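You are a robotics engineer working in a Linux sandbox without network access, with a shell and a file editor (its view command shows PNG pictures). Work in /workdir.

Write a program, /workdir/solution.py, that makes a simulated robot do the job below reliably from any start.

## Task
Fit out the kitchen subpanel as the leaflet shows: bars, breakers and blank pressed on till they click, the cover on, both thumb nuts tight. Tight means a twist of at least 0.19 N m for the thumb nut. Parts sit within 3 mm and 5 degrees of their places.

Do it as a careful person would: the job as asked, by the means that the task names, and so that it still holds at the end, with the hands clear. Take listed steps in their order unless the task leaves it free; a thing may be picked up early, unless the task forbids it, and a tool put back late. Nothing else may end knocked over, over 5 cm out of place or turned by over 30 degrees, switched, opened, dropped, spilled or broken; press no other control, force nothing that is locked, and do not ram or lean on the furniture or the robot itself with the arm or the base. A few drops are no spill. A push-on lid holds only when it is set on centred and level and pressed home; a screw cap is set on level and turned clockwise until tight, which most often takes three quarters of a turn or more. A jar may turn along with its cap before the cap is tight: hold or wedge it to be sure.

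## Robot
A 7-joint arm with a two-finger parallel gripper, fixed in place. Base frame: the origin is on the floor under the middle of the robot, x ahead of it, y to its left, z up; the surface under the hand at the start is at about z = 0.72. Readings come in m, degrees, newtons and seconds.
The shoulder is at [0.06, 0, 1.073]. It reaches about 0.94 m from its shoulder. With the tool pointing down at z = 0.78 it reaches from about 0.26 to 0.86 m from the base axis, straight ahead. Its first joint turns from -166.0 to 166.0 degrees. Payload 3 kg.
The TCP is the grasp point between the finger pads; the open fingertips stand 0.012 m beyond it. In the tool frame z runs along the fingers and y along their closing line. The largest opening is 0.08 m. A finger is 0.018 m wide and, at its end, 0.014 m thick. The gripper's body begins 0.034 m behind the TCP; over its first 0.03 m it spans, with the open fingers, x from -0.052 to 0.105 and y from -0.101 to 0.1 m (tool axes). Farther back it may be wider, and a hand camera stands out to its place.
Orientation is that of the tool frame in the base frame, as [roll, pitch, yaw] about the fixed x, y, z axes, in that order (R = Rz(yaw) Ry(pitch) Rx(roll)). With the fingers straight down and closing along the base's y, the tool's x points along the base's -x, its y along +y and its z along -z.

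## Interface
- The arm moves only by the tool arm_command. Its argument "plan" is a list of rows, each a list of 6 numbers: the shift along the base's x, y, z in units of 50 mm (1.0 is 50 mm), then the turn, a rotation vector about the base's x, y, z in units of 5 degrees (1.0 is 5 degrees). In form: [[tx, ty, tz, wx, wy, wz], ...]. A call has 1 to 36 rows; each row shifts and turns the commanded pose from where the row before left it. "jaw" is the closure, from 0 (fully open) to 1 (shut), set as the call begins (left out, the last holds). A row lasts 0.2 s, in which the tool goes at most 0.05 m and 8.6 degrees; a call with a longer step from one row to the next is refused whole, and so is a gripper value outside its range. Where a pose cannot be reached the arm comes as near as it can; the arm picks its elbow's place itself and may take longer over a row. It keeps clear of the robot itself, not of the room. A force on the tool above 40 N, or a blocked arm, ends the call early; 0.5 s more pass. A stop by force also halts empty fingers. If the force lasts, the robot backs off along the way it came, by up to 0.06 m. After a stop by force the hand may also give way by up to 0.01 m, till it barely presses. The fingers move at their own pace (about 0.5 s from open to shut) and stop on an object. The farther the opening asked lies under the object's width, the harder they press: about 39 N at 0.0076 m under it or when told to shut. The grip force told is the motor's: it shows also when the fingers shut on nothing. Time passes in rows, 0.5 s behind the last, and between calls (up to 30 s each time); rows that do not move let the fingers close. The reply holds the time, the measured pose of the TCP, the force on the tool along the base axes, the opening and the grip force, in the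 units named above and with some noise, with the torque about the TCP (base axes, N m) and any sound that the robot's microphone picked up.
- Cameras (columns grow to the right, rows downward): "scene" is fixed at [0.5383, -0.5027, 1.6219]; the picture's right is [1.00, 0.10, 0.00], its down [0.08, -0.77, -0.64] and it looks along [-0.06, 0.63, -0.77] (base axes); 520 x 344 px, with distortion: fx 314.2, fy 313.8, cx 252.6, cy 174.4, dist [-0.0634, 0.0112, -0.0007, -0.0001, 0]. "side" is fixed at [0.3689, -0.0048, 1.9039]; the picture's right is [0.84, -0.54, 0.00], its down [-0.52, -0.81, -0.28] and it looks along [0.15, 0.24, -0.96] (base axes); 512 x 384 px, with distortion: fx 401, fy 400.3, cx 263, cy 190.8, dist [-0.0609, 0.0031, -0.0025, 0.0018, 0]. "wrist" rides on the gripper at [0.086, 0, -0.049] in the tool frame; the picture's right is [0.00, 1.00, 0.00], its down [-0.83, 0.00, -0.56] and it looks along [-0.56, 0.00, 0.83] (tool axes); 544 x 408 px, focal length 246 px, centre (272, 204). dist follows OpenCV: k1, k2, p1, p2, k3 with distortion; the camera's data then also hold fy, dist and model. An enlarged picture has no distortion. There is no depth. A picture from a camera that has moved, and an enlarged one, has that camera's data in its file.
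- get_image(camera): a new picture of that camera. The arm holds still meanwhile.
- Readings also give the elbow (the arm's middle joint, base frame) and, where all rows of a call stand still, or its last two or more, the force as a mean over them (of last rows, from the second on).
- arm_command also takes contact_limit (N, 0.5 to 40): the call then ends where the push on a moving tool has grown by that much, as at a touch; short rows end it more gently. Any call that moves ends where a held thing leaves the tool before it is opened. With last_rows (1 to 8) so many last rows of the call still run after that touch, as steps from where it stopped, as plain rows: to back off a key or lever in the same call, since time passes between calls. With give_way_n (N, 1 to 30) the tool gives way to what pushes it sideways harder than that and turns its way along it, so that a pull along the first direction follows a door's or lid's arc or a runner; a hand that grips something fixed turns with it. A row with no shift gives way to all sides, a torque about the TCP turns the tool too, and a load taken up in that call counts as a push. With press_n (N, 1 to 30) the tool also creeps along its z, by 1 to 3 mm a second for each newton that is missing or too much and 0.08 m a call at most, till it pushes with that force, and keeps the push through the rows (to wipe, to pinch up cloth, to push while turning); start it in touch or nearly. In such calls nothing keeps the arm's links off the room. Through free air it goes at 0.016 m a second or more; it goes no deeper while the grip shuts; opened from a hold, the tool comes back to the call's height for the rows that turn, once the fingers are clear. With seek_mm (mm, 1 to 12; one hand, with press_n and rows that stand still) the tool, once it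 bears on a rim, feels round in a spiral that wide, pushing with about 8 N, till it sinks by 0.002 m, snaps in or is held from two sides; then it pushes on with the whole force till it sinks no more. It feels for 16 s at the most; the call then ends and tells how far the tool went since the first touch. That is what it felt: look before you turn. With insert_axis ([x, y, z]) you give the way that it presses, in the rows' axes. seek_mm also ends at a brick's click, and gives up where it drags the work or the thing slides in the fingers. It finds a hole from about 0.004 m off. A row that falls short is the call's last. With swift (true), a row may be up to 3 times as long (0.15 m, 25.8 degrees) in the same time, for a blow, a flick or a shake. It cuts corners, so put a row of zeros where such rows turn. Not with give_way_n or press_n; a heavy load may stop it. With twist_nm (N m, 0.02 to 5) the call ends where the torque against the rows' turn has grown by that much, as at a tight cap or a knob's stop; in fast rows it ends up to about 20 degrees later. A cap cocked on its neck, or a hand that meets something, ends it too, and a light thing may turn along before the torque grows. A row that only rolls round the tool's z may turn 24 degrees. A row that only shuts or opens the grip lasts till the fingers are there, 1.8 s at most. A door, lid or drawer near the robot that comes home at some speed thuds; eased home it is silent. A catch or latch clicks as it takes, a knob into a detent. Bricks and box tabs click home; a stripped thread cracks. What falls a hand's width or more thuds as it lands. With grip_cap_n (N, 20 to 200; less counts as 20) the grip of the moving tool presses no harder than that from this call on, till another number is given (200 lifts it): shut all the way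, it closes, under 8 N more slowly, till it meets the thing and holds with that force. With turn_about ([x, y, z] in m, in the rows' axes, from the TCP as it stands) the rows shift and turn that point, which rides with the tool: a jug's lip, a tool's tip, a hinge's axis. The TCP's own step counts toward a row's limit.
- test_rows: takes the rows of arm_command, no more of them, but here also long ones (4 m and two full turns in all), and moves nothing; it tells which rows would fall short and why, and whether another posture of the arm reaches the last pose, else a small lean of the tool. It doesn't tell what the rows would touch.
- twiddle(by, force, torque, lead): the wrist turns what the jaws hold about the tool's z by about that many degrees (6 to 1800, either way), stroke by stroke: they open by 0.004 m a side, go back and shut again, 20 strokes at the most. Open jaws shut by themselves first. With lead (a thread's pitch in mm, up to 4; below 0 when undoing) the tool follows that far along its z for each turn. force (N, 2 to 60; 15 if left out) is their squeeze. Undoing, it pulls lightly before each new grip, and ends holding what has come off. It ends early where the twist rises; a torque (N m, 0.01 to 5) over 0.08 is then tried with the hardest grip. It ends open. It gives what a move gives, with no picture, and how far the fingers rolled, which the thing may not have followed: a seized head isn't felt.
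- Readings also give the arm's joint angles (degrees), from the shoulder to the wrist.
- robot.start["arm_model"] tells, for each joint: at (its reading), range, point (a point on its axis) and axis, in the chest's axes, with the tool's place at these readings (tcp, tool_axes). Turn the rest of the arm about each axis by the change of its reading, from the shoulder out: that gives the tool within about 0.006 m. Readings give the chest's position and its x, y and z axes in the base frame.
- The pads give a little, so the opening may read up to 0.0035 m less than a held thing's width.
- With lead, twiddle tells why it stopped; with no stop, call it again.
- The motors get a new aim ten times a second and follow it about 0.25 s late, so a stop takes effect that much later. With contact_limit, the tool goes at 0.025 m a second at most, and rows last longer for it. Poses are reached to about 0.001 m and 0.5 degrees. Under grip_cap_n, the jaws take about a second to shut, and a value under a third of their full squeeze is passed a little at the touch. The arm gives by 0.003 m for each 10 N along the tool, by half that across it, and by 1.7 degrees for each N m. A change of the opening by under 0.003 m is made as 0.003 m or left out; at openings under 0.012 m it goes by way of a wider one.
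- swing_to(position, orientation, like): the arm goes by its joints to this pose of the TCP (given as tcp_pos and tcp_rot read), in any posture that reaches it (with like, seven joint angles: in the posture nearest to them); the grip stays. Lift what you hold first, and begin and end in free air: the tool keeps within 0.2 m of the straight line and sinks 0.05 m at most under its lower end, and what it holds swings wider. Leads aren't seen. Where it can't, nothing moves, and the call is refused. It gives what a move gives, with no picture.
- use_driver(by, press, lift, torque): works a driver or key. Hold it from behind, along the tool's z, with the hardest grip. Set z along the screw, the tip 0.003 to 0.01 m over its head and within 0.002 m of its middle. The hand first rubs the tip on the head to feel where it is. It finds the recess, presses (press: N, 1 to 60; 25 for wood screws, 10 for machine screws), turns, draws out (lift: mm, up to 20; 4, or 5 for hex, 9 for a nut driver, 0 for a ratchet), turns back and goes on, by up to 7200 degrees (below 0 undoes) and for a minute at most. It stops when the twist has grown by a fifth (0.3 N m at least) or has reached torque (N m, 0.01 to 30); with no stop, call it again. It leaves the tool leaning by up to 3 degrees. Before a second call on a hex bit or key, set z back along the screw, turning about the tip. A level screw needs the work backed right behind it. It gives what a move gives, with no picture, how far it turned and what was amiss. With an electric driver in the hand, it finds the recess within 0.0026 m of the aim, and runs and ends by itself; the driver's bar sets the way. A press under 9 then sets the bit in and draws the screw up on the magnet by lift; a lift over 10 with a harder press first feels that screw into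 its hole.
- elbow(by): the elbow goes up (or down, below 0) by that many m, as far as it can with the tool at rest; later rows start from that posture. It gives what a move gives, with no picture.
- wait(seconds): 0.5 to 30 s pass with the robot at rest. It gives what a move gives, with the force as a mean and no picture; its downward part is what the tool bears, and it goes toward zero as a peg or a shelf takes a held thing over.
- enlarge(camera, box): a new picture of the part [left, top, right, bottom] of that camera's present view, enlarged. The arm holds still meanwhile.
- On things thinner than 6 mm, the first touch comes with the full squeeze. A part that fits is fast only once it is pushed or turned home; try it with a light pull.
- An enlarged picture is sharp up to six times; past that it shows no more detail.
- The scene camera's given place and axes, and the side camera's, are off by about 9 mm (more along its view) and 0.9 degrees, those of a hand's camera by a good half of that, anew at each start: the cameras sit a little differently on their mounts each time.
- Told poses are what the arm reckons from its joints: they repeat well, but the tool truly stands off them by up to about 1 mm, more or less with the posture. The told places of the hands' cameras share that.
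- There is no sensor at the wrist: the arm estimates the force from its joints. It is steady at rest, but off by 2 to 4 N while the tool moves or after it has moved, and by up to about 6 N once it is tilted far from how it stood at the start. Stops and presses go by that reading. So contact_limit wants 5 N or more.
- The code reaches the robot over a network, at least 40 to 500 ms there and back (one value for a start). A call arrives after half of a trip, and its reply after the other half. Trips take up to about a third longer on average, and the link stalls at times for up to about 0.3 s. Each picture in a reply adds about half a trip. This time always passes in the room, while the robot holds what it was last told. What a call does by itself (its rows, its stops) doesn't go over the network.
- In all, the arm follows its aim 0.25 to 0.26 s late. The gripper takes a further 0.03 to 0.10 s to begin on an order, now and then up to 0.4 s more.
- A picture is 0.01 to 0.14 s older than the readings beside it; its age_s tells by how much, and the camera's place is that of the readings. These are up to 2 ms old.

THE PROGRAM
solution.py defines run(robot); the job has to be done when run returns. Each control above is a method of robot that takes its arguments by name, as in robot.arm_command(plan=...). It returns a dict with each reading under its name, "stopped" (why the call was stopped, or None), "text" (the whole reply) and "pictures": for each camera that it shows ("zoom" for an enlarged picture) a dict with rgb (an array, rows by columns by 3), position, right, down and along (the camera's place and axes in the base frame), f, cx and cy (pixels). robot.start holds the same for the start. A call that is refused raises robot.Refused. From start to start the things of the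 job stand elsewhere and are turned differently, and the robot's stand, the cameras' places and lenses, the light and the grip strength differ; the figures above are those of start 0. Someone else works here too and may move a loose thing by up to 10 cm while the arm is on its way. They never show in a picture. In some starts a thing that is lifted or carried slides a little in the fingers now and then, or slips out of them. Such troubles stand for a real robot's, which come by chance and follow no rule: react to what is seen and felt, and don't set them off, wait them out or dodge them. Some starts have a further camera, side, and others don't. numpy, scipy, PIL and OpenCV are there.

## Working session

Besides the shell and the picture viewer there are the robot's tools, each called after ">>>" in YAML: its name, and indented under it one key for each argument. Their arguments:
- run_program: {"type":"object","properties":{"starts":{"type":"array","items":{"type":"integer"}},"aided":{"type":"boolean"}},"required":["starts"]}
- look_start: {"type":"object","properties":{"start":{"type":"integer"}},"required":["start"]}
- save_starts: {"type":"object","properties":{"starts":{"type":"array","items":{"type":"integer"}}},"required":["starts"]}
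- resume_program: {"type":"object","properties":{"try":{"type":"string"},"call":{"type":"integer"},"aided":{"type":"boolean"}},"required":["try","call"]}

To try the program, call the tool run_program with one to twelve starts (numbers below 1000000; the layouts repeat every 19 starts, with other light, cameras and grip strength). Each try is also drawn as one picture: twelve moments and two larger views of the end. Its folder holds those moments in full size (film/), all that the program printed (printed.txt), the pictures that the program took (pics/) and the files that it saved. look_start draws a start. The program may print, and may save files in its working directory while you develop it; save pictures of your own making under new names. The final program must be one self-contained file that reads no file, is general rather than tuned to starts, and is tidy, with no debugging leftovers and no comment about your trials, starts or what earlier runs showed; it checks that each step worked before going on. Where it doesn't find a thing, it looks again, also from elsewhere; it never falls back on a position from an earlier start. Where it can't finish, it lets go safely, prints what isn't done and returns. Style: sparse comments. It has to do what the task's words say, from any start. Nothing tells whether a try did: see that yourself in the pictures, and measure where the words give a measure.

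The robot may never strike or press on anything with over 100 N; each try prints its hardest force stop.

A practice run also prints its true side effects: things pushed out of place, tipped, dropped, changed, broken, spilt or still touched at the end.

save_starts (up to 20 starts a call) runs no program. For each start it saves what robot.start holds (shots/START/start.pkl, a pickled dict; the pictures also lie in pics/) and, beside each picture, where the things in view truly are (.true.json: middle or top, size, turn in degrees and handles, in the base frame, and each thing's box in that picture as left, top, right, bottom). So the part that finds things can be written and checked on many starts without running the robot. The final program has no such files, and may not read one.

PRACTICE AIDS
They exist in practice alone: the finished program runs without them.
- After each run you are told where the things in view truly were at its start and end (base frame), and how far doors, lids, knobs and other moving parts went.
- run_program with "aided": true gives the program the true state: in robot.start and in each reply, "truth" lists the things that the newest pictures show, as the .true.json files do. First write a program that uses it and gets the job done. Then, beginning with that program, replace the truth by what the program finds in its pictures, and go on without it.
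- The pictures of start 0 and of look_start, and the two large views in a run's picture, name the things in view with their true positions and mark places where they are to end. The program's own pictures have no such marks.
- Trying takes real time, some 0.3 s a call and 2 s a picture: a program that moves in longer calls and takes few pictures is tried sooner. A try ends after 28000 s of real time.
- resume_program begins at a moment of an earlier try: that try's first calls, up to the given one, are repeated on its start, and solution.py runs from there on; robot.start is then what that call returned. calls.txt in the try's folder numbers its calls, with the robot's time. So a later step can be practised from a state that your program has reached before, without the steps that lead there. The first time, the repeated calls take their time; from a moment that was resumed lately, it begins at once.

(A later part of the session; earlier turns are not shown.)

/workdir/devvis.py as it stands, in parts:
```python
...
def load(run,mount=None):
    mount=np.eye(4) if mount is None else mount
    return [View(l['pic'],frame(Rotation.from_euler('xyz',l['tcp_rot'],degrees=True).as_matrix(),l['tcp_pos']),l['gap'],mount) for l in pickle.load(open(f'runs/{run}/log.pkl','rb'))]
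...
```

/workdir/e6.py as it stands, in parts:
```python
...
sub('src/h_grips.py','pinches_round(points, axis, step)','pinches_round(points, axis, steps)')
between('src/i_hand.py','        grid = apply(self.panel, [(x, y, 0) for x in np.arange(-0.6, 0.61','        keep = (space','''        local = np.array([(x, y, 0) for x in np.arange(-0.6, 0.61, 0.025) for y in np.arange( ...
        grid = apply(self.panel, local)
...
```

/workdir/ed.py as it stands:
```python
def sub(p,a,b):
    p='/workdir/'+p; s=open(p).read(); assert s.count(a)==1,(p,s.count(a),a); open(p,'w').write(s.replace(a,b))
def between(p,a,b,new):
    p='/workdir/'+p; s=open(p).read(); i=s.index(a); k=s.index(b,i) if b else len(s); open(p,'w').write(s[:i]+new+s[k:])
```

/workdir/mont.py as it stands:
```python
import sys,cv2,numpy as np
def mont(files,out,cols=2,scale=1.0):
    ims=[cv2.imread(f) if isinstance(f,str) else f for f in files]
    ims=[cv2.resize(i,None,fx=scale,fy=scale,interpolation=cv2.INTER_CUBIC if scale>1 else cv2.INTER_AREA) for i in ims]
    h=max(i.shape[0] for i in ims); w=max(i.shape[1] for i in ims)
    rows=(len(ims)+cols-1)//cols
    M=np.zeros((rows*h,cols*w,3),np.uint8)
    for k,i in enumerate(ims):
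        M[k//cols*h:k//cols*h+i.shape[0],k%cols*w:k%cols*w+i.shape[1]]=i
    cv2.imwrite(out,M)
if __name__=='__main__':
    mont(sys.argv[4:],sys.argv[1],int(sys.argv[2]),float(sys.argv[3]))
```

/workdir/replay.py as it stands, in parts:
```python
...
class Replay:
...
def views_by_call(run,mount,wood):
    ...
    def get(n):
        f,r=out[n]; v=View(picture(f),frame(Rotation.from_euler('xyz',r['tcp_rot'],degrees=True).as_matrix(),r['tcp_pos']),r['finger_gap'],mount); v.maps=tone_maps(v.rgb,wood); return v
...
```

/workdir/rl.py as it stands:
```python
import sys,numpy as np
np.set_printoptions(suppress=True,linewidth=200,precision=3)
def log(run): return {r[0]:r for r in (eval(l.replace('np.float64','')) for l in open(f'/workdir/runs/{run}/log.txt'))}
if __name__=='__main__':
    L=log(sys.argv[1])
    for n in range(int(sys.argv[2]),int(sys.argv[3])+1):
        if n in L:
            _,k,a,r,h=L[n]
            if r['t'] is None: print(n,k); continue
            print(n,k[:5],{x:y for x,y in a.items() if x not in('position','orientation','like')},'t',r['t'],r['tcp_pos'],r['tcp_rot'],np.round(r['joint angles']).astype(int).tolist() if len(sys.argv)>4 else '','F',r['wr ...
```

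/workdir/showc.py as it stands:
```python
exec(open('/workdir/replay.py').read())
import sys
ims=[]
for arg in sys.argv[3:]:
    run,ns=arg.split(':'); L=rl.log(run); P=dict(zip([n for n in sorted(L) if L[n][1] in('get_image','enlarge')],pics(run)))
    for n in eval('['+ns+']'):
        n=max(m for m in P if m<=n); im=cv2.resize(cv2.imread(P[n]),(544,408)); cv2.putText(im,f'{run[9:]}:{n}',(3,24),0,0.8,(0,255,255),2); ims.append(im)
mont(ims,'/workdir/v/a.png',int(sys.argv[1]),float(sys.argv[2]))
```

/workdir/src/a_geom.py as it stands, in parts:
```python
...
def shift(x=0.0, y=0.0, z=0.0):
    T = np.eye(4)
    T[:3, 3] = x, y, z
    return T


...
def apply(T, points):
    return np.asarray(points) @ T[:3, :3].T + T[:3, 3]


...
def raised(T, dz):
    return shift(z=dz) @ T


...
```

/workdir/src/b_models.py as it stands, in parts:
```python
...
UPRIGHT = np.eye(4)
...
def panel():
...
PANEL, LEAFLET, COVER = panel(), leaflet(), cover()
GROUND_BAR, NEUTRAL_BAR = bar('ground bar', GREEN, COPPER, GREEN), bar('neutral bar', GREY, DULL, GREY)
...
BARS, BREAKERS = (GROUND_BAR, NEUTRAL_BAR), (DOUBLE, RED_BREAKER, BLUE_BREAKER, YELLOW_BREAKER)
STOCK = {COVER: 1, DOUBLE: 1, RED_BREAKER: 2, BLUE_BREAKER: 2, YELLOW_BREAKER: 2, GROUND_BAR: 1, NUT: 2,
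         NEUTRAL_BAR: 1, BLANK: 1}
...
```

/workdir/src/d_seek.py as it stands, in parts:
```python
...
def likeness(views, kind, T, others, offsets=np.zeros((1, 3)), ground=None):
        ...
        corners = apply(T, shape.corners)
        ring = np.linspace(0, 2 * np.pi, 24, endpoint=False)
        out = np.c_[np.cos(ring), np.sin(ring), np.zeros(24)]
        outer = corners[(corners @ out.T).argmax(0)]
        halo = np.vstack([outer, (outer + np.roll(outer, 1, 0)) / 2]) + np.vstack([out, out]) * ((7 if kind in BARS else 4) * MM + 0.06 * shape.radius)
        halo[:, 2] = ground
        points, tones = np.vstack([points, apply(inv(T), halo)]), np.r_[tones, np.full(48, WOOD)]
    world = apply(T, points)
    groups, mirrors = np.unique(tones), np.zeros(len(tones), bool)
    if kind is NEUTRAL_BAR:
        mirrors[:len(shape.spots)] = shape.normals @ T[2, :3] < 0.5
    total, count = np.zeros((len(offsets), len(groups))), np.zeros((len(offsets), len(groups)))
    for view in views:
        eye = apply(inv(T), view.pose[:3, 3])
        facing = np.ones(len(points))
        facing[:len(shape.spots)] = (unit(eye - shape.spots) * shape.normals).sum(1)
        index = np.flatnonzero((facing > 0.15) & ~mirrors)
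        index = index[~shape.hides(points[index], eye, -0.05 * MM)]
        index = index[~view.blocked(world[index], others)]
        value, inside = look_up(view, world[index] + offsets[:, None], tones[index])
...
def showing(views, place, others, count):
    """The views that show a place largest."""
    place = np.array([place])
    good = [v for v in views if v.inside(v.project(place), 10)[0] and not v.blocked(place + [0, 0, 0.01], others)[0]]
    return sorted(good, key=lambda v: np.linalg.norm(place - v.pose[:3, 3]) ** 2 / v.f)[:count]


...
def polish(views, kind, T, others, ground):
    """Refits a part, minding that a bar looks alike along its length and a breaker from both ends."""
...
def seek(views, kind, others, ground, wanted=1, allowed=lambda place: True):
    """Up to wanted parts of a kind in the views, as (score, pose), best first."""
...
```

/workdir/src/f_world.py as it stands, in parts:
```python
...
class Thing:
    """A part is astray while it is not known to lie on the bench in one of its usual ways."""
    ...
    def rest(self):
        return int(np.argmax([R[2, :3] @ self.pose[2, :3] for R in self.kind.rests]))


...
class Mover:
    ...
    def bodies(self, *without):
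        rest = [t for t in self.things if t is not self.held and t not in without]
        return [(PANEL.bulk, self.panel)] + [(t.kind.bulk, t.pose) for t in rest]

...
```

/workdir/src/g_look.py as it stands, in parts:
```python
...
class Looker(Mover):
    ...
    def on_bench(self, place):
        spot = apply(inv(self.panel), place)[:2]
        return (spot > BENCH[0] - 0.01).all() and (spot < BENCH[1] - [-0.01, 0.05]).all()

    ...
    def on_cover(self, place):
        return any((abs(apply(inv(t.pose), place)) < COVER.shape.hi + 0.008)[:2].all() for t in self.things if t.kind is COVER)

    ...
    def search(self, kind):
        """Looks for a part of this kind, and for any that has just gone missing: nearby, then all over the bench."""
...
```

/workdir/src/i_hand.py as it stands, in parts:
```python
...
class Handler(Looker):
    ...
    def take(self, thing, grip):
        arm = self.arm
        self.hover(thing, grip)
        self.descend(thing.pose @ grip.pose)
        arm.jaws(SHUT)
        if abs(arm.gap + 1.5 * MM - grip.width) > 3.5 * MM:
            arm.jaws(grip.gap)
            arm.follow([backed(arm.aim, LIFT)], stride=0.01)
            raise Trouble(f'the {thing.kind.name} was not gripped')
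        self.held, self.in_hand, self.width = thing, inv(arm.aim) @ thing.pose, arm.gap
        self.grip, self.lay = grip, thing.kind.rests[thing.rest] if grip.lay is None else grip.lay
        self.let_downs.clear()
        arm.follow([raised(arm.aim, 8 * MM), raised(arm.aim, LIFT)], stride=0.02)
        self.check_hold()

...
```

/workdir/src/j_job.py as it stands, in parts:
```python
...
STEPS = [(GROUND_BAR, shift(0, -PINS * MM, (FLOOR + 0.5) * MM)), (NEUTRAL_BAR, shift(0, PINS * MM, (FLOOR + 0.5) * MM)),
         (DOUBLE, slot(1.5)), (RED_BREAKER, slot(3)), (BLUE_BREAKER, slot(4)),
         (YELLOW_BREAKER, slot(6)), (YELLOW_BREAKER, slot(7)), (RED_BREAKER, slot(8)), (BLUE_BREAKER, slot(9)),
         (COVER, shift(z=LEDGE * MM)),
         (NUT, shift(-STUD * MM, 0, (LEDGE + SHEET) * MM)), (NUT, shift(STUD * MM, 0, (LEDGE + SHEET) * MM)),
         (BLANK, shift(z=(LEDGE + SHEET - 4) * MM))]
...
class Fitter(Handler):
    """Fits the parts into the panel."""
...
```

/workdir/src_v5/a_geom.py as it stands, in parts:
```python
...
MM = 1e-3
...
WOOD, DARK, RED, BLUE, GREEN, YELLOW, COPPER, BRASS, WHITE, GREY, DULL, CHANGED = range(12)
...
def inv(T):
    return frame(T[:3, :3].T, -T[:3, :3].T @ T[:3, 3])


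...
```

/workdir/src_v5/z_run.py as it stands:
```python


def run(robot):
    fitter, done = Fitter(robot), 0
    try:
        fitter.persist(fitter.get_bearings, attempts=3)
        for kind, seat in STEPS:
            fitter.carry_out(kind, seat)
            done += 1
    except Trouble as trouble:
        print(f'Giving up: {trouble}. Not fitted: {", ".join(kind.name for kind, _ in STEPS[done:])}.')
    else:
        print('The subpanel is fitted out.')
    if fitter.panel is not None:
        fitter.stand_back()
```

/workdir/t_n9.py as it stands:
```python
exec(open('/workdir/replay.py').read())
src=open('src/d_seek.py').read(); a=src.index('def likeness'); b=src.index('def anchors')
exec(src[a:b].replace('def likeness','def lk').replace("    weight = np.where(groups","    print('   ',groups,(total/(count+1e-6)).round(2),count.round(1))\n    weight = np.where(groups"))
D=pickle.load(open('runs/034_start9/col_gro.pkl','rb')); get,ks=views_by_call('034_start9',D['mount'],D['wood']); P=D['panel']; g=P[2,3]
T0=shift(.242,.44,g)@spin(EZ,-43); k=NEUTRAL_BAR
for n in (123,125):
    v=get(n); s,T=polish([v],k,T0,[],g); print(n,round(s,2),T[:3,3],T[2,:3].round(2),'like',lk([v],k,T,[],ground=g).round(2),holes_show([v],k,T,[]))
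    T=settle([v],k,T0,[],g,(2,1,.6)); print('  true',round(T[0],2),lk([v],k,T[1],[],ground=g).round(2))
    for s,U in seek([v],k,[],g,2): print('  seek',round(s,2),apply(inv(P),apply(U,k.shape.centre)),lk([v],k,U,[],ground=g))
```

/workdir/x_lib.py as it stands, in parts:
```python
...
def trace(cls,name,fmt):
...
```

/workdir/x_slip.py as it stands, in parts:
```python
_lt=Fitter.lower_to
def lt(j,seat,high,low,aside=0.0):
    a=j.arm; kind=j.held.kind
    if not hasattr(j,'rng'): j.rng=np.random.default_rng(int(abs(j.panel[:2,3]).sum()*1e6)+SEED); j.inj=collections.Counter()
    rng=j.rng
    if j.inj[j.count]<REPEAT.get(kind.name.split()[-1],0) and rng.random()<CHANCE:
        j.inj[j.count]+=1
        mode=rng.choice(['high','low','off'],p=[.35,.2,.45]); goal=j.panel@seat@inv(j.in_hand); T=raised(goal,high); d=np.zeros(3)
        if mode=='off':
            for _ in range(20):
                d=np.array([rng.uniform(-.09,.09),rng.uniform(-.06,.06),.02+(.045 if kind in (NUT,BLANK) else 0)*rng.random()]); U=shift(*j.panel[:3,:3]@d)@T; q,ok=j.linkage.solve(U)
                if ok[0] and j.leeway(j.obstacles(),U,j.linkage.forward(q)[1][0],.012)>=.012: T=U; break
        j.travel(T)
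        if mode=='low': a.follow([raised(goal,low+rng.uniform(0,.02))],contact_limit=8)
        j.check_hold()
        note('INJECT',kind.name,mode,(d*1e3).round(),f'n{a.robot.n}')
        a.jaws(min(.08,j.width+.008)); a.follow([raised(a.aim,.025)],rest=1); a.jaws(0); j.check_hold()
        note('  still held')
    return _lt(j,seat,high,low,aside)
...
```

```bash
cd /workdir && cat devvis.py; cat x_lib.py; ls shots; cat t_stock.py; ls runs/032_start1 runs/034_start9 | head -60
```

```text
for f in sorted(__import__('glob').glob('/workdir/src/[a-y]_*.py')): exec(compile(open(f).read(),f,'exec'))
import pickle,glob,json,time
from mont import mont
def load(run,mount=None):
    mount=np.eye(4) if mount is None else mount
    return [View(l['pic'],frame(Rotation.from_euler('xyz',l['tcp_rot'],degrees=True).as_matrix(),l['tcp_pos']),l['gap'],mount) for l in pickle.load(open(f'runs/{run}/log.pkl','rb'))]
def startview(s):
    d=pickle.load(open(f'shots/{s}/start.pkl','rb')); return View(d['pictures']['wrist'],frame(Rotation.from_euler('xyz',d['tcp_rot'],degrees=True).as_matrix(),d['tcp_pos']),0.08,np.eye(4))
PAL=np.array([[90,70,40],[0,0,0],[255,0,0],[0,80,255],[0,220,0],[255,255,0],[255,120,0],[255,0,255],[255,255,255],[140,140,140]],np.uint8)
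def tonepic(v):
    m=v.maps[...,:10]/255*[.8,1,1,1,1,1.02,1,1,1.05,.9]; o=PAL[m.argmax(2)]; o[m.max(2)<0.4]=(0,160,160); return o[:,:,::-1].copy()
def draw(v,items,s=2):
    im=cv2.resize(v.rgb.astype(np.uint8)[:,:,::-1],None,fx=s,fy=s,interpolation=cv2.INTER_CUBIC)
    for sh,T in items:
        e=Edges(v,sh,T,[])
        if len(e.index)<3: continue
        for p in v.project(apply(T,sh.points[e.index])): cv2.circle(im,tuple(((p+0.5)*s*8-4).astype(int)),5,(255,255,0),-1,cv2.LINE_AA,3)
    return im
def tw(T): return (untwist(T)*[1e3,1e3,1e3,57.3,57.3,57.3]).round(2)
np.set_printoptions(suppress=True,linewidth=160,precision=4)
def mkview(d,mount):
    v=View.__new__(View); v.rgb=d['rgb']; v.smooth=cv2.GaussianBlur(np.sqrt(v.rgb+np.float32(8))*2048,(0,0),0.8).astype(np.uint16)
    v.f,v.middle,v.told,v.tool,v.gap=d['f'],d['middle'],d['told'],d['tool'],d['gap']; v.mount=mount; v.size=np.array(v.rgb.shape[1::-1]); v.maps=None; return v
def survey(path):
    d=pickle.load(open(path,'rb')); V=[mkview(x,d['mount']) for x in d['views']]
    for v in V: v.maps=tone_maps(v.rgb,d['wood'])
    return V,d
def bgr(v): return v.rgb.astype(np.uint8)[:,:,::-1].copy()
class Fake:
    class Refused(Exception): pass
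    def __init__(s,n):
        s.start=pickle.load(open(f'/workdir/shots/{n%19}/start.pkl','rb')); s.L=Linkage(s.start); s.q=np.array(s.start['joint angles']); s.T=s.L.forward(s.q)[0][0]; s.gap=0.08; s.n=0
    def reply(s):
        s.n+=1
        return {'stopped':None,'text':'','t':0,'tcp_pos':s.T[:3,3].tolist(),'tcp_rot':Rotation.from_matrix(s.T[:3,:3]).as_euler('xyz',degrees=True).tolist(),'joint angles':s.q.tolist(),'finger_gap':s.gap,'wrist_force':[0,0,0],'wrist_torque':[0,0,0],'grip_force':0}
    def swing_to(s,position,orientation,like):
        s.T=frame(Rotation.from_euler('xyz',orientation,degrees=True).as_matrix(),position); s.q=np.array(like); return s.reply()
    def arm_command(s,plan,jaw=None,**k):
        for r in plan:
            r=np.array(r); s.T=frame(Rotation.from_rotvec(r[3:]*5,degrees=True).as_matrix()@s.T[:3,:3],s.T[:3,3]+r[:3]*0.05)
        s.q=s.L.solve(s.T)[0][0]
        if jaw is not None: s.gap=0.08*(1-jaw)
        return s.reply()
def picviews(run,mount):
    V=[]
    for f in sorted(glob.glob(f'runs/{run}/pics/*.json')):
        if 'true' in f or 'scene' in f or 'side' in f or '/000_' in f: continue
        c=json.load(open(f)); c['rgb']=cv2.imread(f[:-4]+'png')[:,:,::-1]; v=View(c,np.eye(4),0.08,mount); V.append(v)
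    cam=Arm(Fake(0)).camera
    for v in V: v.tool=v.told@inv(cam)
    return V
SURV={s:glob.glob(f'/workdir/runs/*_start{s}/survey.pkl') for s in range(19)}
SURV={s:sorted(f)[-1] for s,f in SURV.items() if f}
def truth(s):
    seen={}
    for c in ['side','scene','wrist']:
        for t in json.load(open(f'/workdir/shots/{s%19}/pics/000_{c}.true.json'))['things']: seen[(t['name'],tuple(t['centre']))]=t
    return list(seen.values())
def bench_wood(V,panel):
    pts=apply(panel,[(x,y,0) for x in np.arange(-.6,.6,.02) for y in np.arange(-.18,.2,.02) if abs(x)>.2]); px=[]
    for v in V:
        uv=v.project(pts); ok=v.inside(uv,2); px.append(v.rgb[uv[ok,1].astype(int),uv[ok,0].astype(int)])
    px=np.vstack(px); r,g,b=px.T; w=(r-b)/(r+1); return np.median(px[(r>g)&(g>b)&(r>70)&(w<.6)&(w>np.median(w)*.8)],0)

import pickle,time
np.set_printoptions(suppress=True,linewidth=160,precision=4)
def tw(T): return (untwist(T)*[1e3,1e3,1e3,57.3,57.3,57.3]).round(1)
def dump(name,views,**k):
    pickle.dump(dict(views=[dict(rgb=v.rgb.astype(np.uint8),f=v.f,middle=v.middle,told=v.told,tool=v.tool,gap=v.gap) for v in views],**k),open(name+'.pkl','wb'))
KINDS={k.name:k for k in list(STOCK)+[LEAFLET]}
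def restore(j,s):
    L=pickle.load(open(f'/workdir/lay/{s}.pkl','rb')); j.panel=L['panel']; j.arm.mount[:]=L['mount']; j.wood=L['wood']
    j.things=[Thing(KINDS[n],T) for n,T in L['things']]
def pick(j,name,i=0): return [t for t in j.things if t.kind.name.startswith(name)][i]
def note(*a):
    with open('trace.txt','a') as o: print(*a,file=o)
def trace(cls,name,fmt):
    f=getattr(cls,name)
    def g(self,*a,**k):
        try: r=f(self,*a,**k)
        except Trouble as e:
            note(f'  {name}: TROUBLE {e} n{getattr(self,"arm",self).robot.n}'); raise
        o=fmt(self,r,*a)
        if o: note(f'  {name}',o,f'n{getattr(self,"arm",self).robot.n}')
        return r
    setattr(cls,name,g)
def where(j,t): return f"{t.kind.name[:3]} {(apply(inv(j.panel),t.centre)[:2]*1e3).round()} rest{t.rest}"
class Counting:
    def __init__(s,r,n=0): s._r=r; s.n=n; s.start=r.start; s.Refused=r.Refused
    def __getattr__(s,k):
        f=getattr(s._r,k)
        def g(**a):
            s.n+=1; r=f(**a)
            with open('log.txt','a') as o: o.write(repr((s.n,k,{x:(len(y) if x=='plan' else np.round(y,3).tolist() if isinstance(y,list) else y) for x,y in a.items()},{x:r.get(x) for x in ('t','tcp_pos','tcp_rot','joint angles','wrist_force','wrist_torque','finger_gap','stopped')},[l for l in r.get('text','').split('\n') if l.startswith('heard') or 'short' in l]))+'\n')
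            return r
        return g
def save(j,tag):
    r=j.arm.robot
    pickle.dump(dict(n=r.n,start=r.start,aim=j.arm.aim,panel=j.panel,mount=j.arm.mount,wood=j.wood,things=[(t.kind.name,t.pose,t.fitted) for t in j.things],
        held=j.things.index(j.held) if j.held else None,in_hand=j.in_hand,width=getattr(j,'width',0),local=getattr(j,'local',None)),open(f'ck_{tag}.pkl','wb')); note('checkpoint',tag,r.n)
def resume(robot,path):
    L=pickle.load(open('/workdir/runs/'+path+'.pkl','rb')); r=Counting(robot,L['n']); r.start=L['start']; j=Fitter(r)
    j.arm.command([[0.0]*6]); j.arm.aim=L['aim']; j.panel=L['panel']; j.arm.mount[:]=L['mount']; j.wood=L['wood']; j.things=[]
    for n,T,f in L['things']: j.things.append(Thing(KINDS[n],T)); j.things[-1].fitted=f
    j.held=None if L['held'] is None else j.things[L['held']]; j.in_hand=L['in_hand']; j.width=L['width']; j.local=L['local']; j.current=None; j.agreement=0
    return j
def extra(a): return [l[:110] for l in a.reply['text'].split('\n') if not l.startswith(('mean','t:','tcp_','wrist_','finger_','grip_','joint','elbow','chest'))]
0
1
10
11
12
13
14
15
16
17
18
2
3
4
5
6
7
8
9
exec(open('/workdir/replay.py').read())
import sys,resource
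for s in eval(sys.argv[1]):
    t0=time.process_time(); j=Fitter(Replay(f'027_start{s}',s)); scores=[]
    _p=polish
    def polish2(*a):
        r=_p(*a); scores.append((a[1].name,r[0],r[1])); return r
    globals()['polish']=polish2
    try: j.get_bearings()
    except (AssertionError,KeyError) as e: print(s,'replay broke',e)
    globals()['polish']=_p
    truth=[(t['name'],np.array(t['centre'])) for f in glob.glob(f'shots/{s}/pics/*.true.json') for t in json.load(open(f))['things'] if 'centre' in t]
    o=[]
    for n,sc,T in scores:
        k=[k for k in STOCK if k.name==n][0]; c=apply(T,k.shape.centre); d=min([np.linalg.norm((c-p)[:2]) for m,p in truth if n in m]+[9])
        o.append(f'{n[:3]} {sc:.2f}'+(f'(off {d*1e3:.0f})' if d>.006 else ''))
    print(s,f'{time.process_time()-t0:.0f}s {resource.getrusage(0).ru_maxrss//1024}MB',' '.join(o),'lack',[k.name for k in j.lacking()],flush=True)
    pickle.dump(dict(panel=j.panel,mount=j.arm.mount,wood=j.wood,things=[(t.kind.name,t.pose) for t in j.things]),open(f'lay/{s}.pkl','wb'))
runs/032_start1:
calls.txt
ck_0.pkl
ck_1.pkl
ck_10.pkl
ck_11.pkl
ck_12.pkl
ck_13.pkl
ck_2.pkl
ck_3.pkl
ck_4.pkl
ck_5.pkl
ck_6.pkl
ck_7.pkl
ck_8.pkl
ck_9.pkl
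film
film.png
log.txt
pics
printed.txt
solution.py
trace.txt

runs/034_start9:
calls.txt
col_empty.pkl
col_gro.pkl
film
film.png
log.txt
pics
printed.txt
solution.py
trace.txt
```

```bash
cd /workdir && sed -i "1s#.*#for f in sorted(__import__('glob').glob('/workdir/'+__import__('os').environ.get('SRC','src')+'/[a-y]_*.py')): exec(compile(open(f).read(),f,'exec'))#" devvis.py && cat > t_stock2.py <<'E'
exec(open('/workdir/replay.py').read())
import sys
KINDS={k.name:k for k in list(STOCK)+[LEAFLET]}
class Fk:
    def __init__(s,n): s.start=pickle.load(open(f'shots/{n%19}/start.pkl','rb')); s.Refused=Exception
for run in sys.argv[1:]:
    s=int(run.split('start')[1]); L=pickle.load(open(f'runs/{run}/ck_0.pkl','rb')); get,ns=views_by_call(run,L['mount'],L['wood'])
    V=[get(n) for n in ns if n<=L['n']]; V=[v for v in V if abs(v.f-V[0].f)<1]
    j=Fitter(Fk(s)); j.panel=L['panel']; j.things=[Thing(KINDS[n],T) for n,T,f in L['things'] if n not in ('blank','neutral bar')]; o=[]
    truth=[(t['name'],np.array(t['centre'])) for f in glob.glob(f'shots/{s%19}/pics/*.true.json') for t in json.load(open(f))['things'] if 'centre' in t]
    for k in (NEUTRAL_BAR,):
        for _,T in seek(V,k,j.bodies(),j.ground,2,lambda p:j.on_bench(p) and not j.on_cover(p)):
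            sc,T=polish(showing(V,apply(T,k.shape.centre),j.bodies(),4) or V,k,T,j.bodies(),j.ground); c=apply(T,k.shape.centre)
            d,p=min([(np.linalg.norm((c-p)[:2]),p[2]) for m,p in truth if k.name in m]+[(9,0)])
            o.append(f'{_:.2f}>{sc:.2f}'+(f'(off {d*1e3:.0f} at {(apply(inv(j.panel),c)[:2]*1e3).round()})' if d>.006 else '')+('(REST?)' if d<.03 and (p>.729)!=(T[2,2]>.9) else ''))
    print(run,' '.join(o),flush=True)
E
R=$(ls -d runs/028* runs/032* runs/033* | while read d; do [ -f $d/ck_0.pkl ] && basename $d; done | tr '\n' ' '); (SRC=src_v5 python3 t_stock2.py $R > a.txt 2>&1 &) ; python3 t_stock2.py $R > b.txt 2>&1; sleep 5; cat a.txt; echo; cat b.txt
```

```text
028_start0 0.78>0.82 0.58>0.58(off 400 at [-212. -229.])
028_start10 0.66>0.88
028_start11 0.55>0.59 0.44>0.51(off 376 at [ -6. 241.])
028_start12 0.76>0.78 0.43>0.42(off 454 at [ -60. -229.])
028_start2 0.49>0.64
028_start3 0.89>0.93 0.52>0.51(off 552 at [ -2. 291.])
028_start4 0.63>0.65 0.44>0.44(off 616 at [ 76. 260.])
028_start5 0.64>0.82
028_start6 0.75>0.77
028_start7 0.70>0.86 0.51>0.52(off 619 at [ 79. 252.])
028_start8 0.61>0.74 0.55>0.55(off 590 at [139. 301.])
028_start9 0.74>0.71
032_start1 0.71>0.86
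032_start13 0.75>0.76 0.55>0.57(off 516 at [ 78. 280.])
032_start14 0.84>0.87
032_start15 0.66>0.82
032_start16 0.61>0.68
032_start17 0.70>0.87 0.55>0.51(off 620 at [243. 242.])
032_start18 0.62>0.79
032_start19 0.69>0.72
032_start22 0.84>0.87 0.48>0.49(off 558 at [ 11. 288.])
032_start26 0.70>0.90 0.60>0.60(off 639 at [103. 250.])
032_start29 0.66>0.88 0.60>0.58(off 710 at [ 54. 283.])
033_start2 0.56>0.69
033_start3 0.70>0.83 0.58>0.61(off 559 at [ 10. 288.])
033_start4 0.60>0.62
033_start5 0.64>0.82 0.51>0.56(off 616 at [ 21. 277.])
033_start6 0.74>0.77 0.42>0.48(off 581 at [ 24. 294.])
033_start7 0.70>0.88 0.53>0.51(off 642 at [104. 251.])

028_start0 0.87>0.89 0.48>0.49(off 402 at [-208. -229.])
028_start10 0.67>0.94
028_start11 0.65>0.69 0.42>0.42(off 428 at [ 48. 238.])
028_start12 0.76>0.78 0.44>0.46(off 406 at [163. 279.])
028_start2 0.52>0.67(off 10 at [-181.  124.])
028_start3 0.92>0.96 0.58>0.62(off 565 at [  9. 298.])
028_start4 0.65>0.68 0.45>0.44(off 622 at [ 82. 260.])
028_start5 0.71>0.89 0.49>0.60(off 679 at [ 98. 279.])
028_start6 0.84>0.87
028_start7 0.68>0.92 0.46>0.44(off 483 at [-77. 252.])
028_start8 0.59>0.72(off 11 at [-447.  177.]) 0.46>0.50(off 599 at [147. 304.])
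028_start9 0.80>0.78
032_start1 0.69>0.87
032_start13 0.78>0.79 0.43>0.46(off 489 at [ 51. 275.])
032_start14 0.92>0.94 0.45>0.53(off 288 at [-302. -113.])
032_start15 0.71>0.92 0.41>0.40(off 668 at [137. 299.])
032_start16 0.69>0.75
032_start17 0.64>0.88
032_start18 0.64>0.88 0.43>0.47(off 507 at [-34. 282.])
032_start19 0.76>0.77
032_start22 0.87>0.92 0.48>0.49(off 561 at [ 15. 289.])
032_start26 0.73>0.95 0.64>0.61(off 651 at [116. 249.])
032_start29 0.69>0.92 0.62>0.60(off 728 at [ 78. 283.])
033_start2 0.49>0.65(off 10 at [-181.  124.])
033_start3 0.69>0.85(off 11 at [-360. -145.]) 0.49>0.59(off 575 at [ 33. 290.])
033_start4 0.62>0.64
033_start5 0.70>0.89 0.44>0.47(off 604 at [  9. 271.])
033_start6 0.83>0.88 0.42>0.41(off 607 at [ 54. 293.])
033_start7 0.68>0.94 0.46>0.45(off 648 at [114. 244.])
```

```bash
cd /workdir && cat > t_close.py <<'E'
exec(open('/workdir/replay.py').read())
import sys,re
KINDS={k.name:k for k in list(STOCK)+[LEAFLET]}
for run in sys.argv[1:]:
    s=int(run.split('start')[1]); L=pickle.load(open(f'runs/{run}/ck_0.pkl','rb')); get,ns=views_by_call(run,L['mount'],L['wood']); P=L['panel']; g=P[2,3]
    truth=[(t['name'],np.array(t['centre'])) for f in glob.glob(f'shots/{s%19}/pics/*.true.json') for t in json.load(open(f))['things'] if 'centre' in t]
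    o=[]
    for k in BARS:
        m=re.search(r'inspect True '+k.name[:3]+r' \[ *(-?\d+)\. +(-?\d+)\.\] rest(\d) n(\d+)',open(f'runs/{run}/trace.txt').read())
        T0=[T for n,T,f in L['things'] if n==k.name]
        if not m or not T0: continue
        n=int(m[4]); T0=T0[0]; c=apply(T0,k.shape.centre)
        if np.linalg.norm(apply(inv(P),c)[:2]*1e3-[int(m[1]),int(m[2])])>25: continue
        others=[(PANEL.bulk,P)]+[(KINDS[a].bulk,T) for a,T,f in L['things'] if a!=k.name and a!='ground bar']
        for d0 in (0,11,-11):
            s1,T=polish([get(n-1)],k,T0@shift(d0*MM),others,g); sc,T=polish([get(n)],k,T,others,g); c=apply(T,k.shape.centre)
            d,p=min([(np.linalg.norm((c-p)[:2]),p[2]) for m_,p in truth if k.name in m_]+[(9,0)])
            o.append(f'{k.name[0]}{sc:.2f}'+(f'(off {d*1e3:.0f})' if d>.003 else '')+('(REST?)' if d<.03 and (p>.729)!=(T[2,2]>.9) else ''))
    print(run,' '.join(o),flush=True)
E
R=$(ls -d runs/028* runs/032* runs/033* | while read d; do [ -f $d/ck_0.pkl ] && basename $d; done | tr '\n' ' '); (SRC=src_v5 python3 t_close.py $R > a.txt 2>&1 &) ; python3 t_close.py $R > b.txt 2>&1; sleep 3; cat a.txt; echo; cat b.txt
```

```text
028_start0 g0.86 g0.86 g0.86 n0.88 n0.88 n0.88
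028_start10 g0.73 g0.73 g0.73 n0.96 n0.96 n0.96
028_start11 g0.96 g0.96 g0.96 n0.67 n0.67 n0.67
028_start12 g0.84 g0.84 g0.84 n0.79 n0.79 n0.79
028_start2 g0.95 g0.95 g0.95 n0.80 n0.80 n0.80
028_start3 g0.98 g0.98 g0.98 n0.89 n0.89 n0.89
028_start4 g0.94 g0.94 g0.94 n0.81 n0.81 n0.81
028_start5 g0.92 g0.92 g0.92 n0.95 n0.95 n0.95
028_start6 g0.89 g0.89 g0.89 n0.74 n0.74 n0.74
028_start7 g0.87 g0.87 g0.87 n0.95 n0.95 n0.95
028_start8 g0.88 g0.88 g0.88 n0.78 n0.78 n0.78
028_start9 g0.96 g0.96 g0.96 n0.73 n0.73 n0.73
032_start1 g0.93 g0.93 g0.93 n0.82 n0.82 n0.82
032_start13 g0.91 g0.91 g0.91 n0.80 n0.80 n0.80
032_start14 g0.93 g0.93 g0.93 n0.95 n0.95 n0.95
032_start15 g0.96 g0.97 g0.96 n0.82 n0.82 n0.82
032_start16 g0.97 g0.97 g0.97 n0.84 n0.84 n0.84
032_start17 g0.92 g0.92 g0.92 n0.80 n0.80 n0.80
032_start18 g0.95 g0.95 g0.95 n0.91 n0.91 n0.91
032_start19 g0.90 g0.90 g0.90 n0.74 n0.74 n0.74
032_start22 g0.97 g0.97 g0.97 n0.79 n0.79 n0.79
032_start26 g0.73 g0.73 g0.73 n0.96 n0.96 n0.96
032_start29 g0.77 g0.77 g0.77 n0.94 n0.95 n0.95
033_start2 g0.96 g0.96 g0.96
033_start3 g0.98 g0.98 g0.98
033_start4 g0.95 g0.95 g0.95
033_start5 g0.89 g0.89 g0.89
033_start6 g0.89 g0.89 g0.89
033_start7 g0.87 g0.87 g0.87 n0.95 n0.95 n0.95

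028_start0 g0.86 g0.86 g0.86 n0.88 n0.88 n0.88
028_start10 g0.73 g0.73 g0.73 n0.96 n0.96 n0.96
028_start11 g0.96 g0.96 g0.96 n0.81 n0.81 n0.81
028_start12 g0.84 g0.84 g0.84 n0.79 n0.79 n0.79
028_start2 g0.95 g0.95 g0.95 n0.89 n0.89 n0.89
028_start3 g0.98 g0.98 g0.98 n0.91 n0.91 n0.91
028_start4 g0.95 g0.95 g0.95 n0.81 n0.81 n0.81
028_start5 g0.92 g0.92 g0.92 n0.95 n0.95 n0.95
028_start6 g0.89 g0.89 g0.89 n0.75 n0.75 n0.75
028_start7 g0.87 g0.87 g0.87 n0.95 n0.95 n0.95
028_start8 g0.90 g0.90 g0.89 n0.78 n0.78 n0.78
028_start9 g0.96 g0.96 g0.96 n0.73 n0.73 n0.73
032_start1 g0.94 g0.94 g0.94 n0.82 n0.82 n0.82
032_start13 g0.91 g0.91 g0.91 n0.80 n0.80 n0.80
032_start14 g0.93 g0.93 g0.93 n0.95 n0.95 n0.95
032_start15 g0.96 g0.97 g0.96 n0.82 n0.82 n0.82
032_start16 g0.98 g0.98 g0.98 n0.85 n0.85 n0.85
032_start17 g0.92 g0.92 g0.92 n0.80 n0.80 n0.80
032_start18 g0.96 g0.96 g0.96 n0.91 n0.91 n0.91
032_start19 g0.90 g0.90 g0.90 n0.74 n0.74 n0.74
032_start22 g0.98 g0.98 g0.98 n0.79 n0.79 n0.79
032_start26 g0.73 g0.73 g0.73 n0.96 n0.96 n0.96
032_start29 g0.77 g0.77 g0.77 n0.94 n0.95 n0.95
033_start2 g0.96 g0.96 g0.96
033_start3 g0.98 g0.98 g0.98
033_start4 g0.95 g0.95 g0.95
033_start5 g0.89 g0.89 g0.89
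033_start6 g0.89 g0.89 g0.89
033_start7 g0.87 g0.87 g0.87 n0.95 n0.95 n0.95
```

```bash
cd /workdir && python3 t_n9.py; python3 rl.py 034_start9 118 135 | cut -c1-200; python3 showc.py 3 1 034_start9:123,125,127 2>&1 | tail -2
```

```text
    [ 0  9 10] [[0.73 0.79 0.76]] [[48.  15.6 29.2]]
123 0.66 [0.234 0.434 0.729] [ 0.    0.99 -0.17] like [0.75] -0.06783782839775085
    [ 0  9 10] [[0.64 0.   0.87]] [[48.   0.  29.7]]
  true 0.64 [0.65]
    [ 0  9 10] [[0.65 0.   0.87]] [[48.   0.  29.7]]
  seek 0.64 [-0.39  -0.138  0.01 ] [0.654]
    [ 0  9 10] [[0.22 0.72 0.93]] [[48.  15.1 28.6]]
  seek 0.59 [-0.355 -0.228  0.008] [0.671]
    [ 0  9 10] [[0.57 0.   0.85]] [[48.   0.  26.8]]
125 0.61 [0.242 0.439 0.72 ] [0. 0. 1.] like [0.61] 0.36000001430511475
    [ 0  9 10] [[0.57 0.   0.85]] [[48.   0.  26.8]]
  true 0.59 [0.62]
    [ 0  9 10] [[0.66 0.   0.87]] [[48.   0.  26.6]]
  seek 0.55 [-0.329 -0.138  0.011] [0.652]
    [ 0  9 10] [[-0.04  0.66  1.  ]] [[47.  14.3 26.6]]
  seek 0.48 [-0.321 -0.303  0.007] [0.612]
118 arm_c {'plan': 5} t 237.1 [0.2287, 0.4239, 0.7463] [-171.8, 0.1, -41.2]  F [2.7, 0.7, 6.5] Mz 0.02 gap 0.0233  
119 arm_c {'plan': 16} t 241.1 [0.2435, 0.441, 0.744] [-172.1, 0.0, -41.1]  F [0.2, -0.5, 0.4] Mz -0.08 gap 0.023  
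120 arm_c {'plan': 3, 'jaw': 0.5874999999999999} t 242.7 [0.2434, 0.441, 0.7439] [-172.1, 0.0, -41.1]  F [0.3, -0.6, 0.4] Mz -0.07 gap 0.033  
121 arm_c {'plan': 4} t 244.3 [0.2434, 0.4406, 0.7983] [-172.2, 0.0, -41.1]  F [-0.1, -0.2, -0.5] Mz -0.22 gap 0.033  
122 swing {} t 246.4 [0.2052, 0.4618, 0.8428] [-179.9, -34.1, -30.2]  F [-1.1, -0.7, -0.2] Mz -0.25 gap 0.033  
123 get_image
124 swing {} t 251.1 [0.1594, 0.3786, 0.8409] [-179.7, -34.0, -30.2]  F [-1.8, 1.1, -0.1] Mz 0.01 gap 0.033  
125 get_image
126 swing {} t 255.7 [0.145, 0.317, 0.8401] [180.0, -34.1, -59.9]  F [-1.9, -0.5, 1.9] Mz 0.27 gap 0.033  
127 get_image
128 swing {} t 260.4 [0.1299, 0.2825, 0.943] [-179.9, -33.7, -90.0]  F [0.2, -0.1, -0.6] Mz -0.06 gap 0.033  
129 get_image
130 swing {} t 265.9 [0.1754, 0.3194, 0.8706] [179.7, 14.0, 59.7]  F [-0.6, 0.6, 0.9] Mz -0.07 gap 0.033  
131 get_image
132 swing {} t 272.2 [0.1421, 0.3789, 0.9068] [179.9, -34.2, -30.0]  F [-1.9, -0.7, 0.0] Mz 0.01 gap 0.033  
133 get_image
134 swing {} t 276.4 [0.2019, 0.3696, 0.9126] [179.9, 1.8, 30.1]  F [-1.1, 0.6, 0.8] Mz -0.17 gap 0.033  
135 enlarge
```

View /workdir/v/a.png

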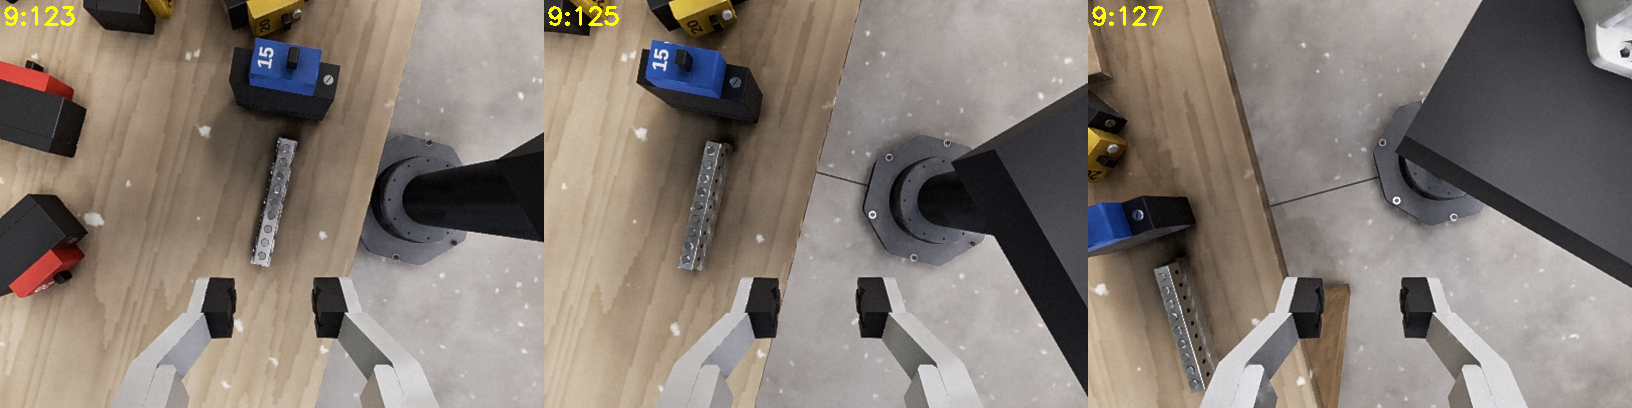

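```bash
cd /workdir && python3 - <<'E'
from ed import *
sub('src/d_seek.py',"""    groups, mirrors = np.unique(tones), np.zeros(len(tones), bool)
    if kind is NEUTRAL_BAR:
        mirrors[:len(shape.spots)] = shape.normals @ T[2, :3] < 0.5
""","""    mirrors = np.zeros(len(tones), bool)
    if kind is NEUTRAL_BAR:  # its sides mirror the bench
        mirrors[:len(shape.spots)] = shape.normals @ T[2, :3] < 0.5
        mirrors[:len(shape.spots)] |= (shape.tones == GREY) & (T[2, 2] > 0.9)
    groups = np.unique(tones[~mirrors])
""")
E
python3 t_n9.py 2>&1 | grep -v '^    '; R=$(ls -d runs/028* runs/032* | while read d; do [ -f $d/ck_0.pkl ] && basename $d; done | tr '\n' ' '); (python3 t_stock2.py $R > a.txt 2>&1 &) ; python3 t_close.py $R > b.txt 2>&1; sleep 45; cat a.txt; echo; awk '{print $1,$5,$6,$7,$8,$9,$10}' b.txt | tr '\n' ';'
```

```text
123 0.73 [0.242 0.439 0.72 ] [ 0. -0.  1.] like [0.77] 0.0
  true 0.73 [0.77]
  seek 0.72 [-0.39  -0.138  0.01 ] [0.78]
  seek 0.61 [-0.355 -0.241  0.01 ] [0.814]
125 0.69 [0.242 0.439 0.72 ] [0. 0. 1.] like [0.73] 0.36000001430511475
  true 0.67 [0.73]
  seek 0.63 [-0.329 -0.138  0.011] [0.778]
  seek 0.49 [-0.423 -0.14   0.011] [0.59]
028_start0 0.87>0.89 0.49>0.51(off 559 at [ 68. 263.])
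028_start10 0.67>0.94 0.61>0.61(off 674 at [  2. 291.])
028_start11 0.73>0.77 0.48>0.48(off 428 at [ 48. 238.])
028_start12 0.76>0.78 0.51>0.50(off 398 at [156. 276.])
028_start2 
028_start3 0.92>0.96 0.59>0.57(off 555 at [  7. 287.])
028_start4 0.65>0.68 0.45>0.45(off 634 at [ 95. 261.])
028_start5 0.71>0.89 0.56>0.62(off 679 at [ 98. 279.])
028_start6 0.84>0.87
028_start7 0.68>0.92 0.54>0.50(off 483 at [-77. 252.])
028_start8 0.59>0.72(off 11 at [-447.  177.]) 0.53>0.56(off 591 at [139. 305.])
028_start9 0.80>0.78
032_start1 0.69>0.87
032_start13 0.78>0.79 0.49>0.46(off 489 at [ 51. 275.])
032_start14 0.92>0.94 0.52>0.60(off 288 at [-302. -113.])
032_start15 0.71>0.92 0.48>0.46(off 668 at [137. 299.])
032_start16 0.69>0.75
032_start17 0.64>0.88 0.62>0.72(off 452 at [ 33. 226.])
032_start18 0.64>0.88 0.50>0.56(off 508 at [-33. 281.])

028_start0 n0.88 n0.88 n0.88   ;028_start10 n0.96 n0.96 n0.96   ;028_start11 n0.91 n0.91 n0.91   ;028_start12 n0.79 n0.79 n0.79   ;028_start2 n0.89 n0.89 n0.89   ;028_start3 n0.91 n0.91 n0.91   ;028_start4 n0.81 n0.81 n0.81   ;028_start5 n0.95 n0.95 n0.95   ;028_start6 n0.75 n0.75 n0.75   ;028_start7 n0.95 n0.95 n0.95   ;028_start8 n0.78 n0.78 n0.78   ;028_start9 n0.73 n0.73 n0.73   ;032_start1 n0.82 n0.82 n0.82   ;032_start13 n0.80 n0.80 n0.80   ;032_start14 n0.95 n0.95 n0.95   ;032_start15 n0.82 n0.82 n0.82   ;032_start16 n0.85 n0.85 n0.85   ;032_start17 n0.80 n0.80 n0.80   ;032_start18 n0.91 n0.91 n0.91   ;032_start19 n0.74 n0.74 n0.74   ;032_start22 n0.79 n0.79 n0.79   ;032_start26 n0.96 n0.96 n0.96   ;032_start29 n0.94 n0.95 n0.95   ;
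```

```bash
cd /workdir && python3 - <<'E'
from ed import *
sub('src/d_seek.py',"""    mirrors = np.zeros(len(tones), bool)
    if kind is NEUTRAL_BAR:  # its sides mirror the bench
        mirrors[:len(shape.spots)] = shape.normals @ T[2, :3] < 0.5
        mirrors[:len(shape.spots)] |= (shape.tones == GREY) & (T[2, 2] > 0.9)
    groups = np.unique(tones[~mirrors])
""","""    groups, mirrors = np.unique(tones), np.zeros(len(tones), bool)
    if kind is NEUTRAL_BAR:  # its sides mirror the bench
        mirrors[:len(shape.spots)] = shape.normals @ T[2, :3] < 0.5
""")
sub('src/i_hand.py',"""        if abs(arm.gap + 1.5 * MM - grip.width) > 3.5 * MM:
""","""        widths = np.array([12, 17, 21]) * MM if thing.astray and thing.kind in BARS else grip.width
        if np.min(abs(arm.gap + 1.5 * MM - widths)) > 3.5 * MM:
""")
sub('x_slip.py',"def lt(j,seat,high,low,aside=0.0):","def lt(j,seat,high,low,aside=UPRIGHT):")
sub('x_slip.py',"goal=j.panel@seat@inv(j.in_hand); T=raised(goal,high)","goal=j.panel@(aside if kind not in BARS or rng.random()<.7 else UPRIGHT)@seat@inv(j.in_hand); T=raised(goal,high)")
E
cat x_exa.py; cat > x_cfg.py <<'E'

SEED,CHANCE,REPEAT=1,1.0,{'bar':1}
STEPS[:]=STEPS[:2]
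E
./build.sh src/z_run.py x_lib.py x_trace.py x_all.py x_exa.py x_slip.py x_cfg.py
```

```text
import traceback
def overlay(views,kind,T,name):
    ims=[]
    for v in views:
        im=v.rgb[:,:,::-1].copy()
        if T is not None:
            e=Edges(v,kind.shape,T,[])
            for p in v.project(apply(T,kind.shape.points[e.index])): cv2.circle(im,tuple((p*8).astype(int)),6,(255,255,0),-1,cv2.LINE_AA,3)
        ims.append(cv2.resize(im,(400,300),interpolation=cv2.INTER_AREA))
    cv2.imwrite(name,np.hstack(ims))
_ex=Looker.examine
def ex(j,t):
    got=[]; v0=j.view
    j.view=lambda *a:(got.append(v0(*a)),got[-1])[1]
    place=apply(t.pose,hub(t.kind)); others=[(x.kind.name,x.pose,x.fitted) for x in j.things if x is not t]; t0=time.process_time()
    try: r=_ex(j,t)
    finally: del j.view
    n=j.arm.robot.n
    pickle.dump(dict(kind=t.kind.name,place=place,things=others,panel=j.panel,mount=j.arm.mount,wood=j.wood,calls=n,pose=t.pose if r else None),open(f'ex_{n}.pkl','wb'))
    overlay(got,t.kind,t.pose if r else None,f'ex_{n}.png')
    note(f'  examine {r} {where(j,t)} z {(t.centre[2]-j.ground)*1e3:.0f} up {t.pose[2,:3].round(2)} astray {t.astray} cpu {time.process_time()-t0:.0f} n{n}')
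    return r
Looker.examine=ex
trace(Handler,'shove',lambda j,r,t,g:f'{g.push}')
trace(Handler,'way_back',lambda j,r,t,g:f'rank {r[1].rank} cost {r[1].cost:.0f} w {r[1].width*1e3:.0f}' if r else 'NONE')
trace(Looker,'survey',lambda j,r,*a:f'{len(r)} views')
2543 solution.py
```

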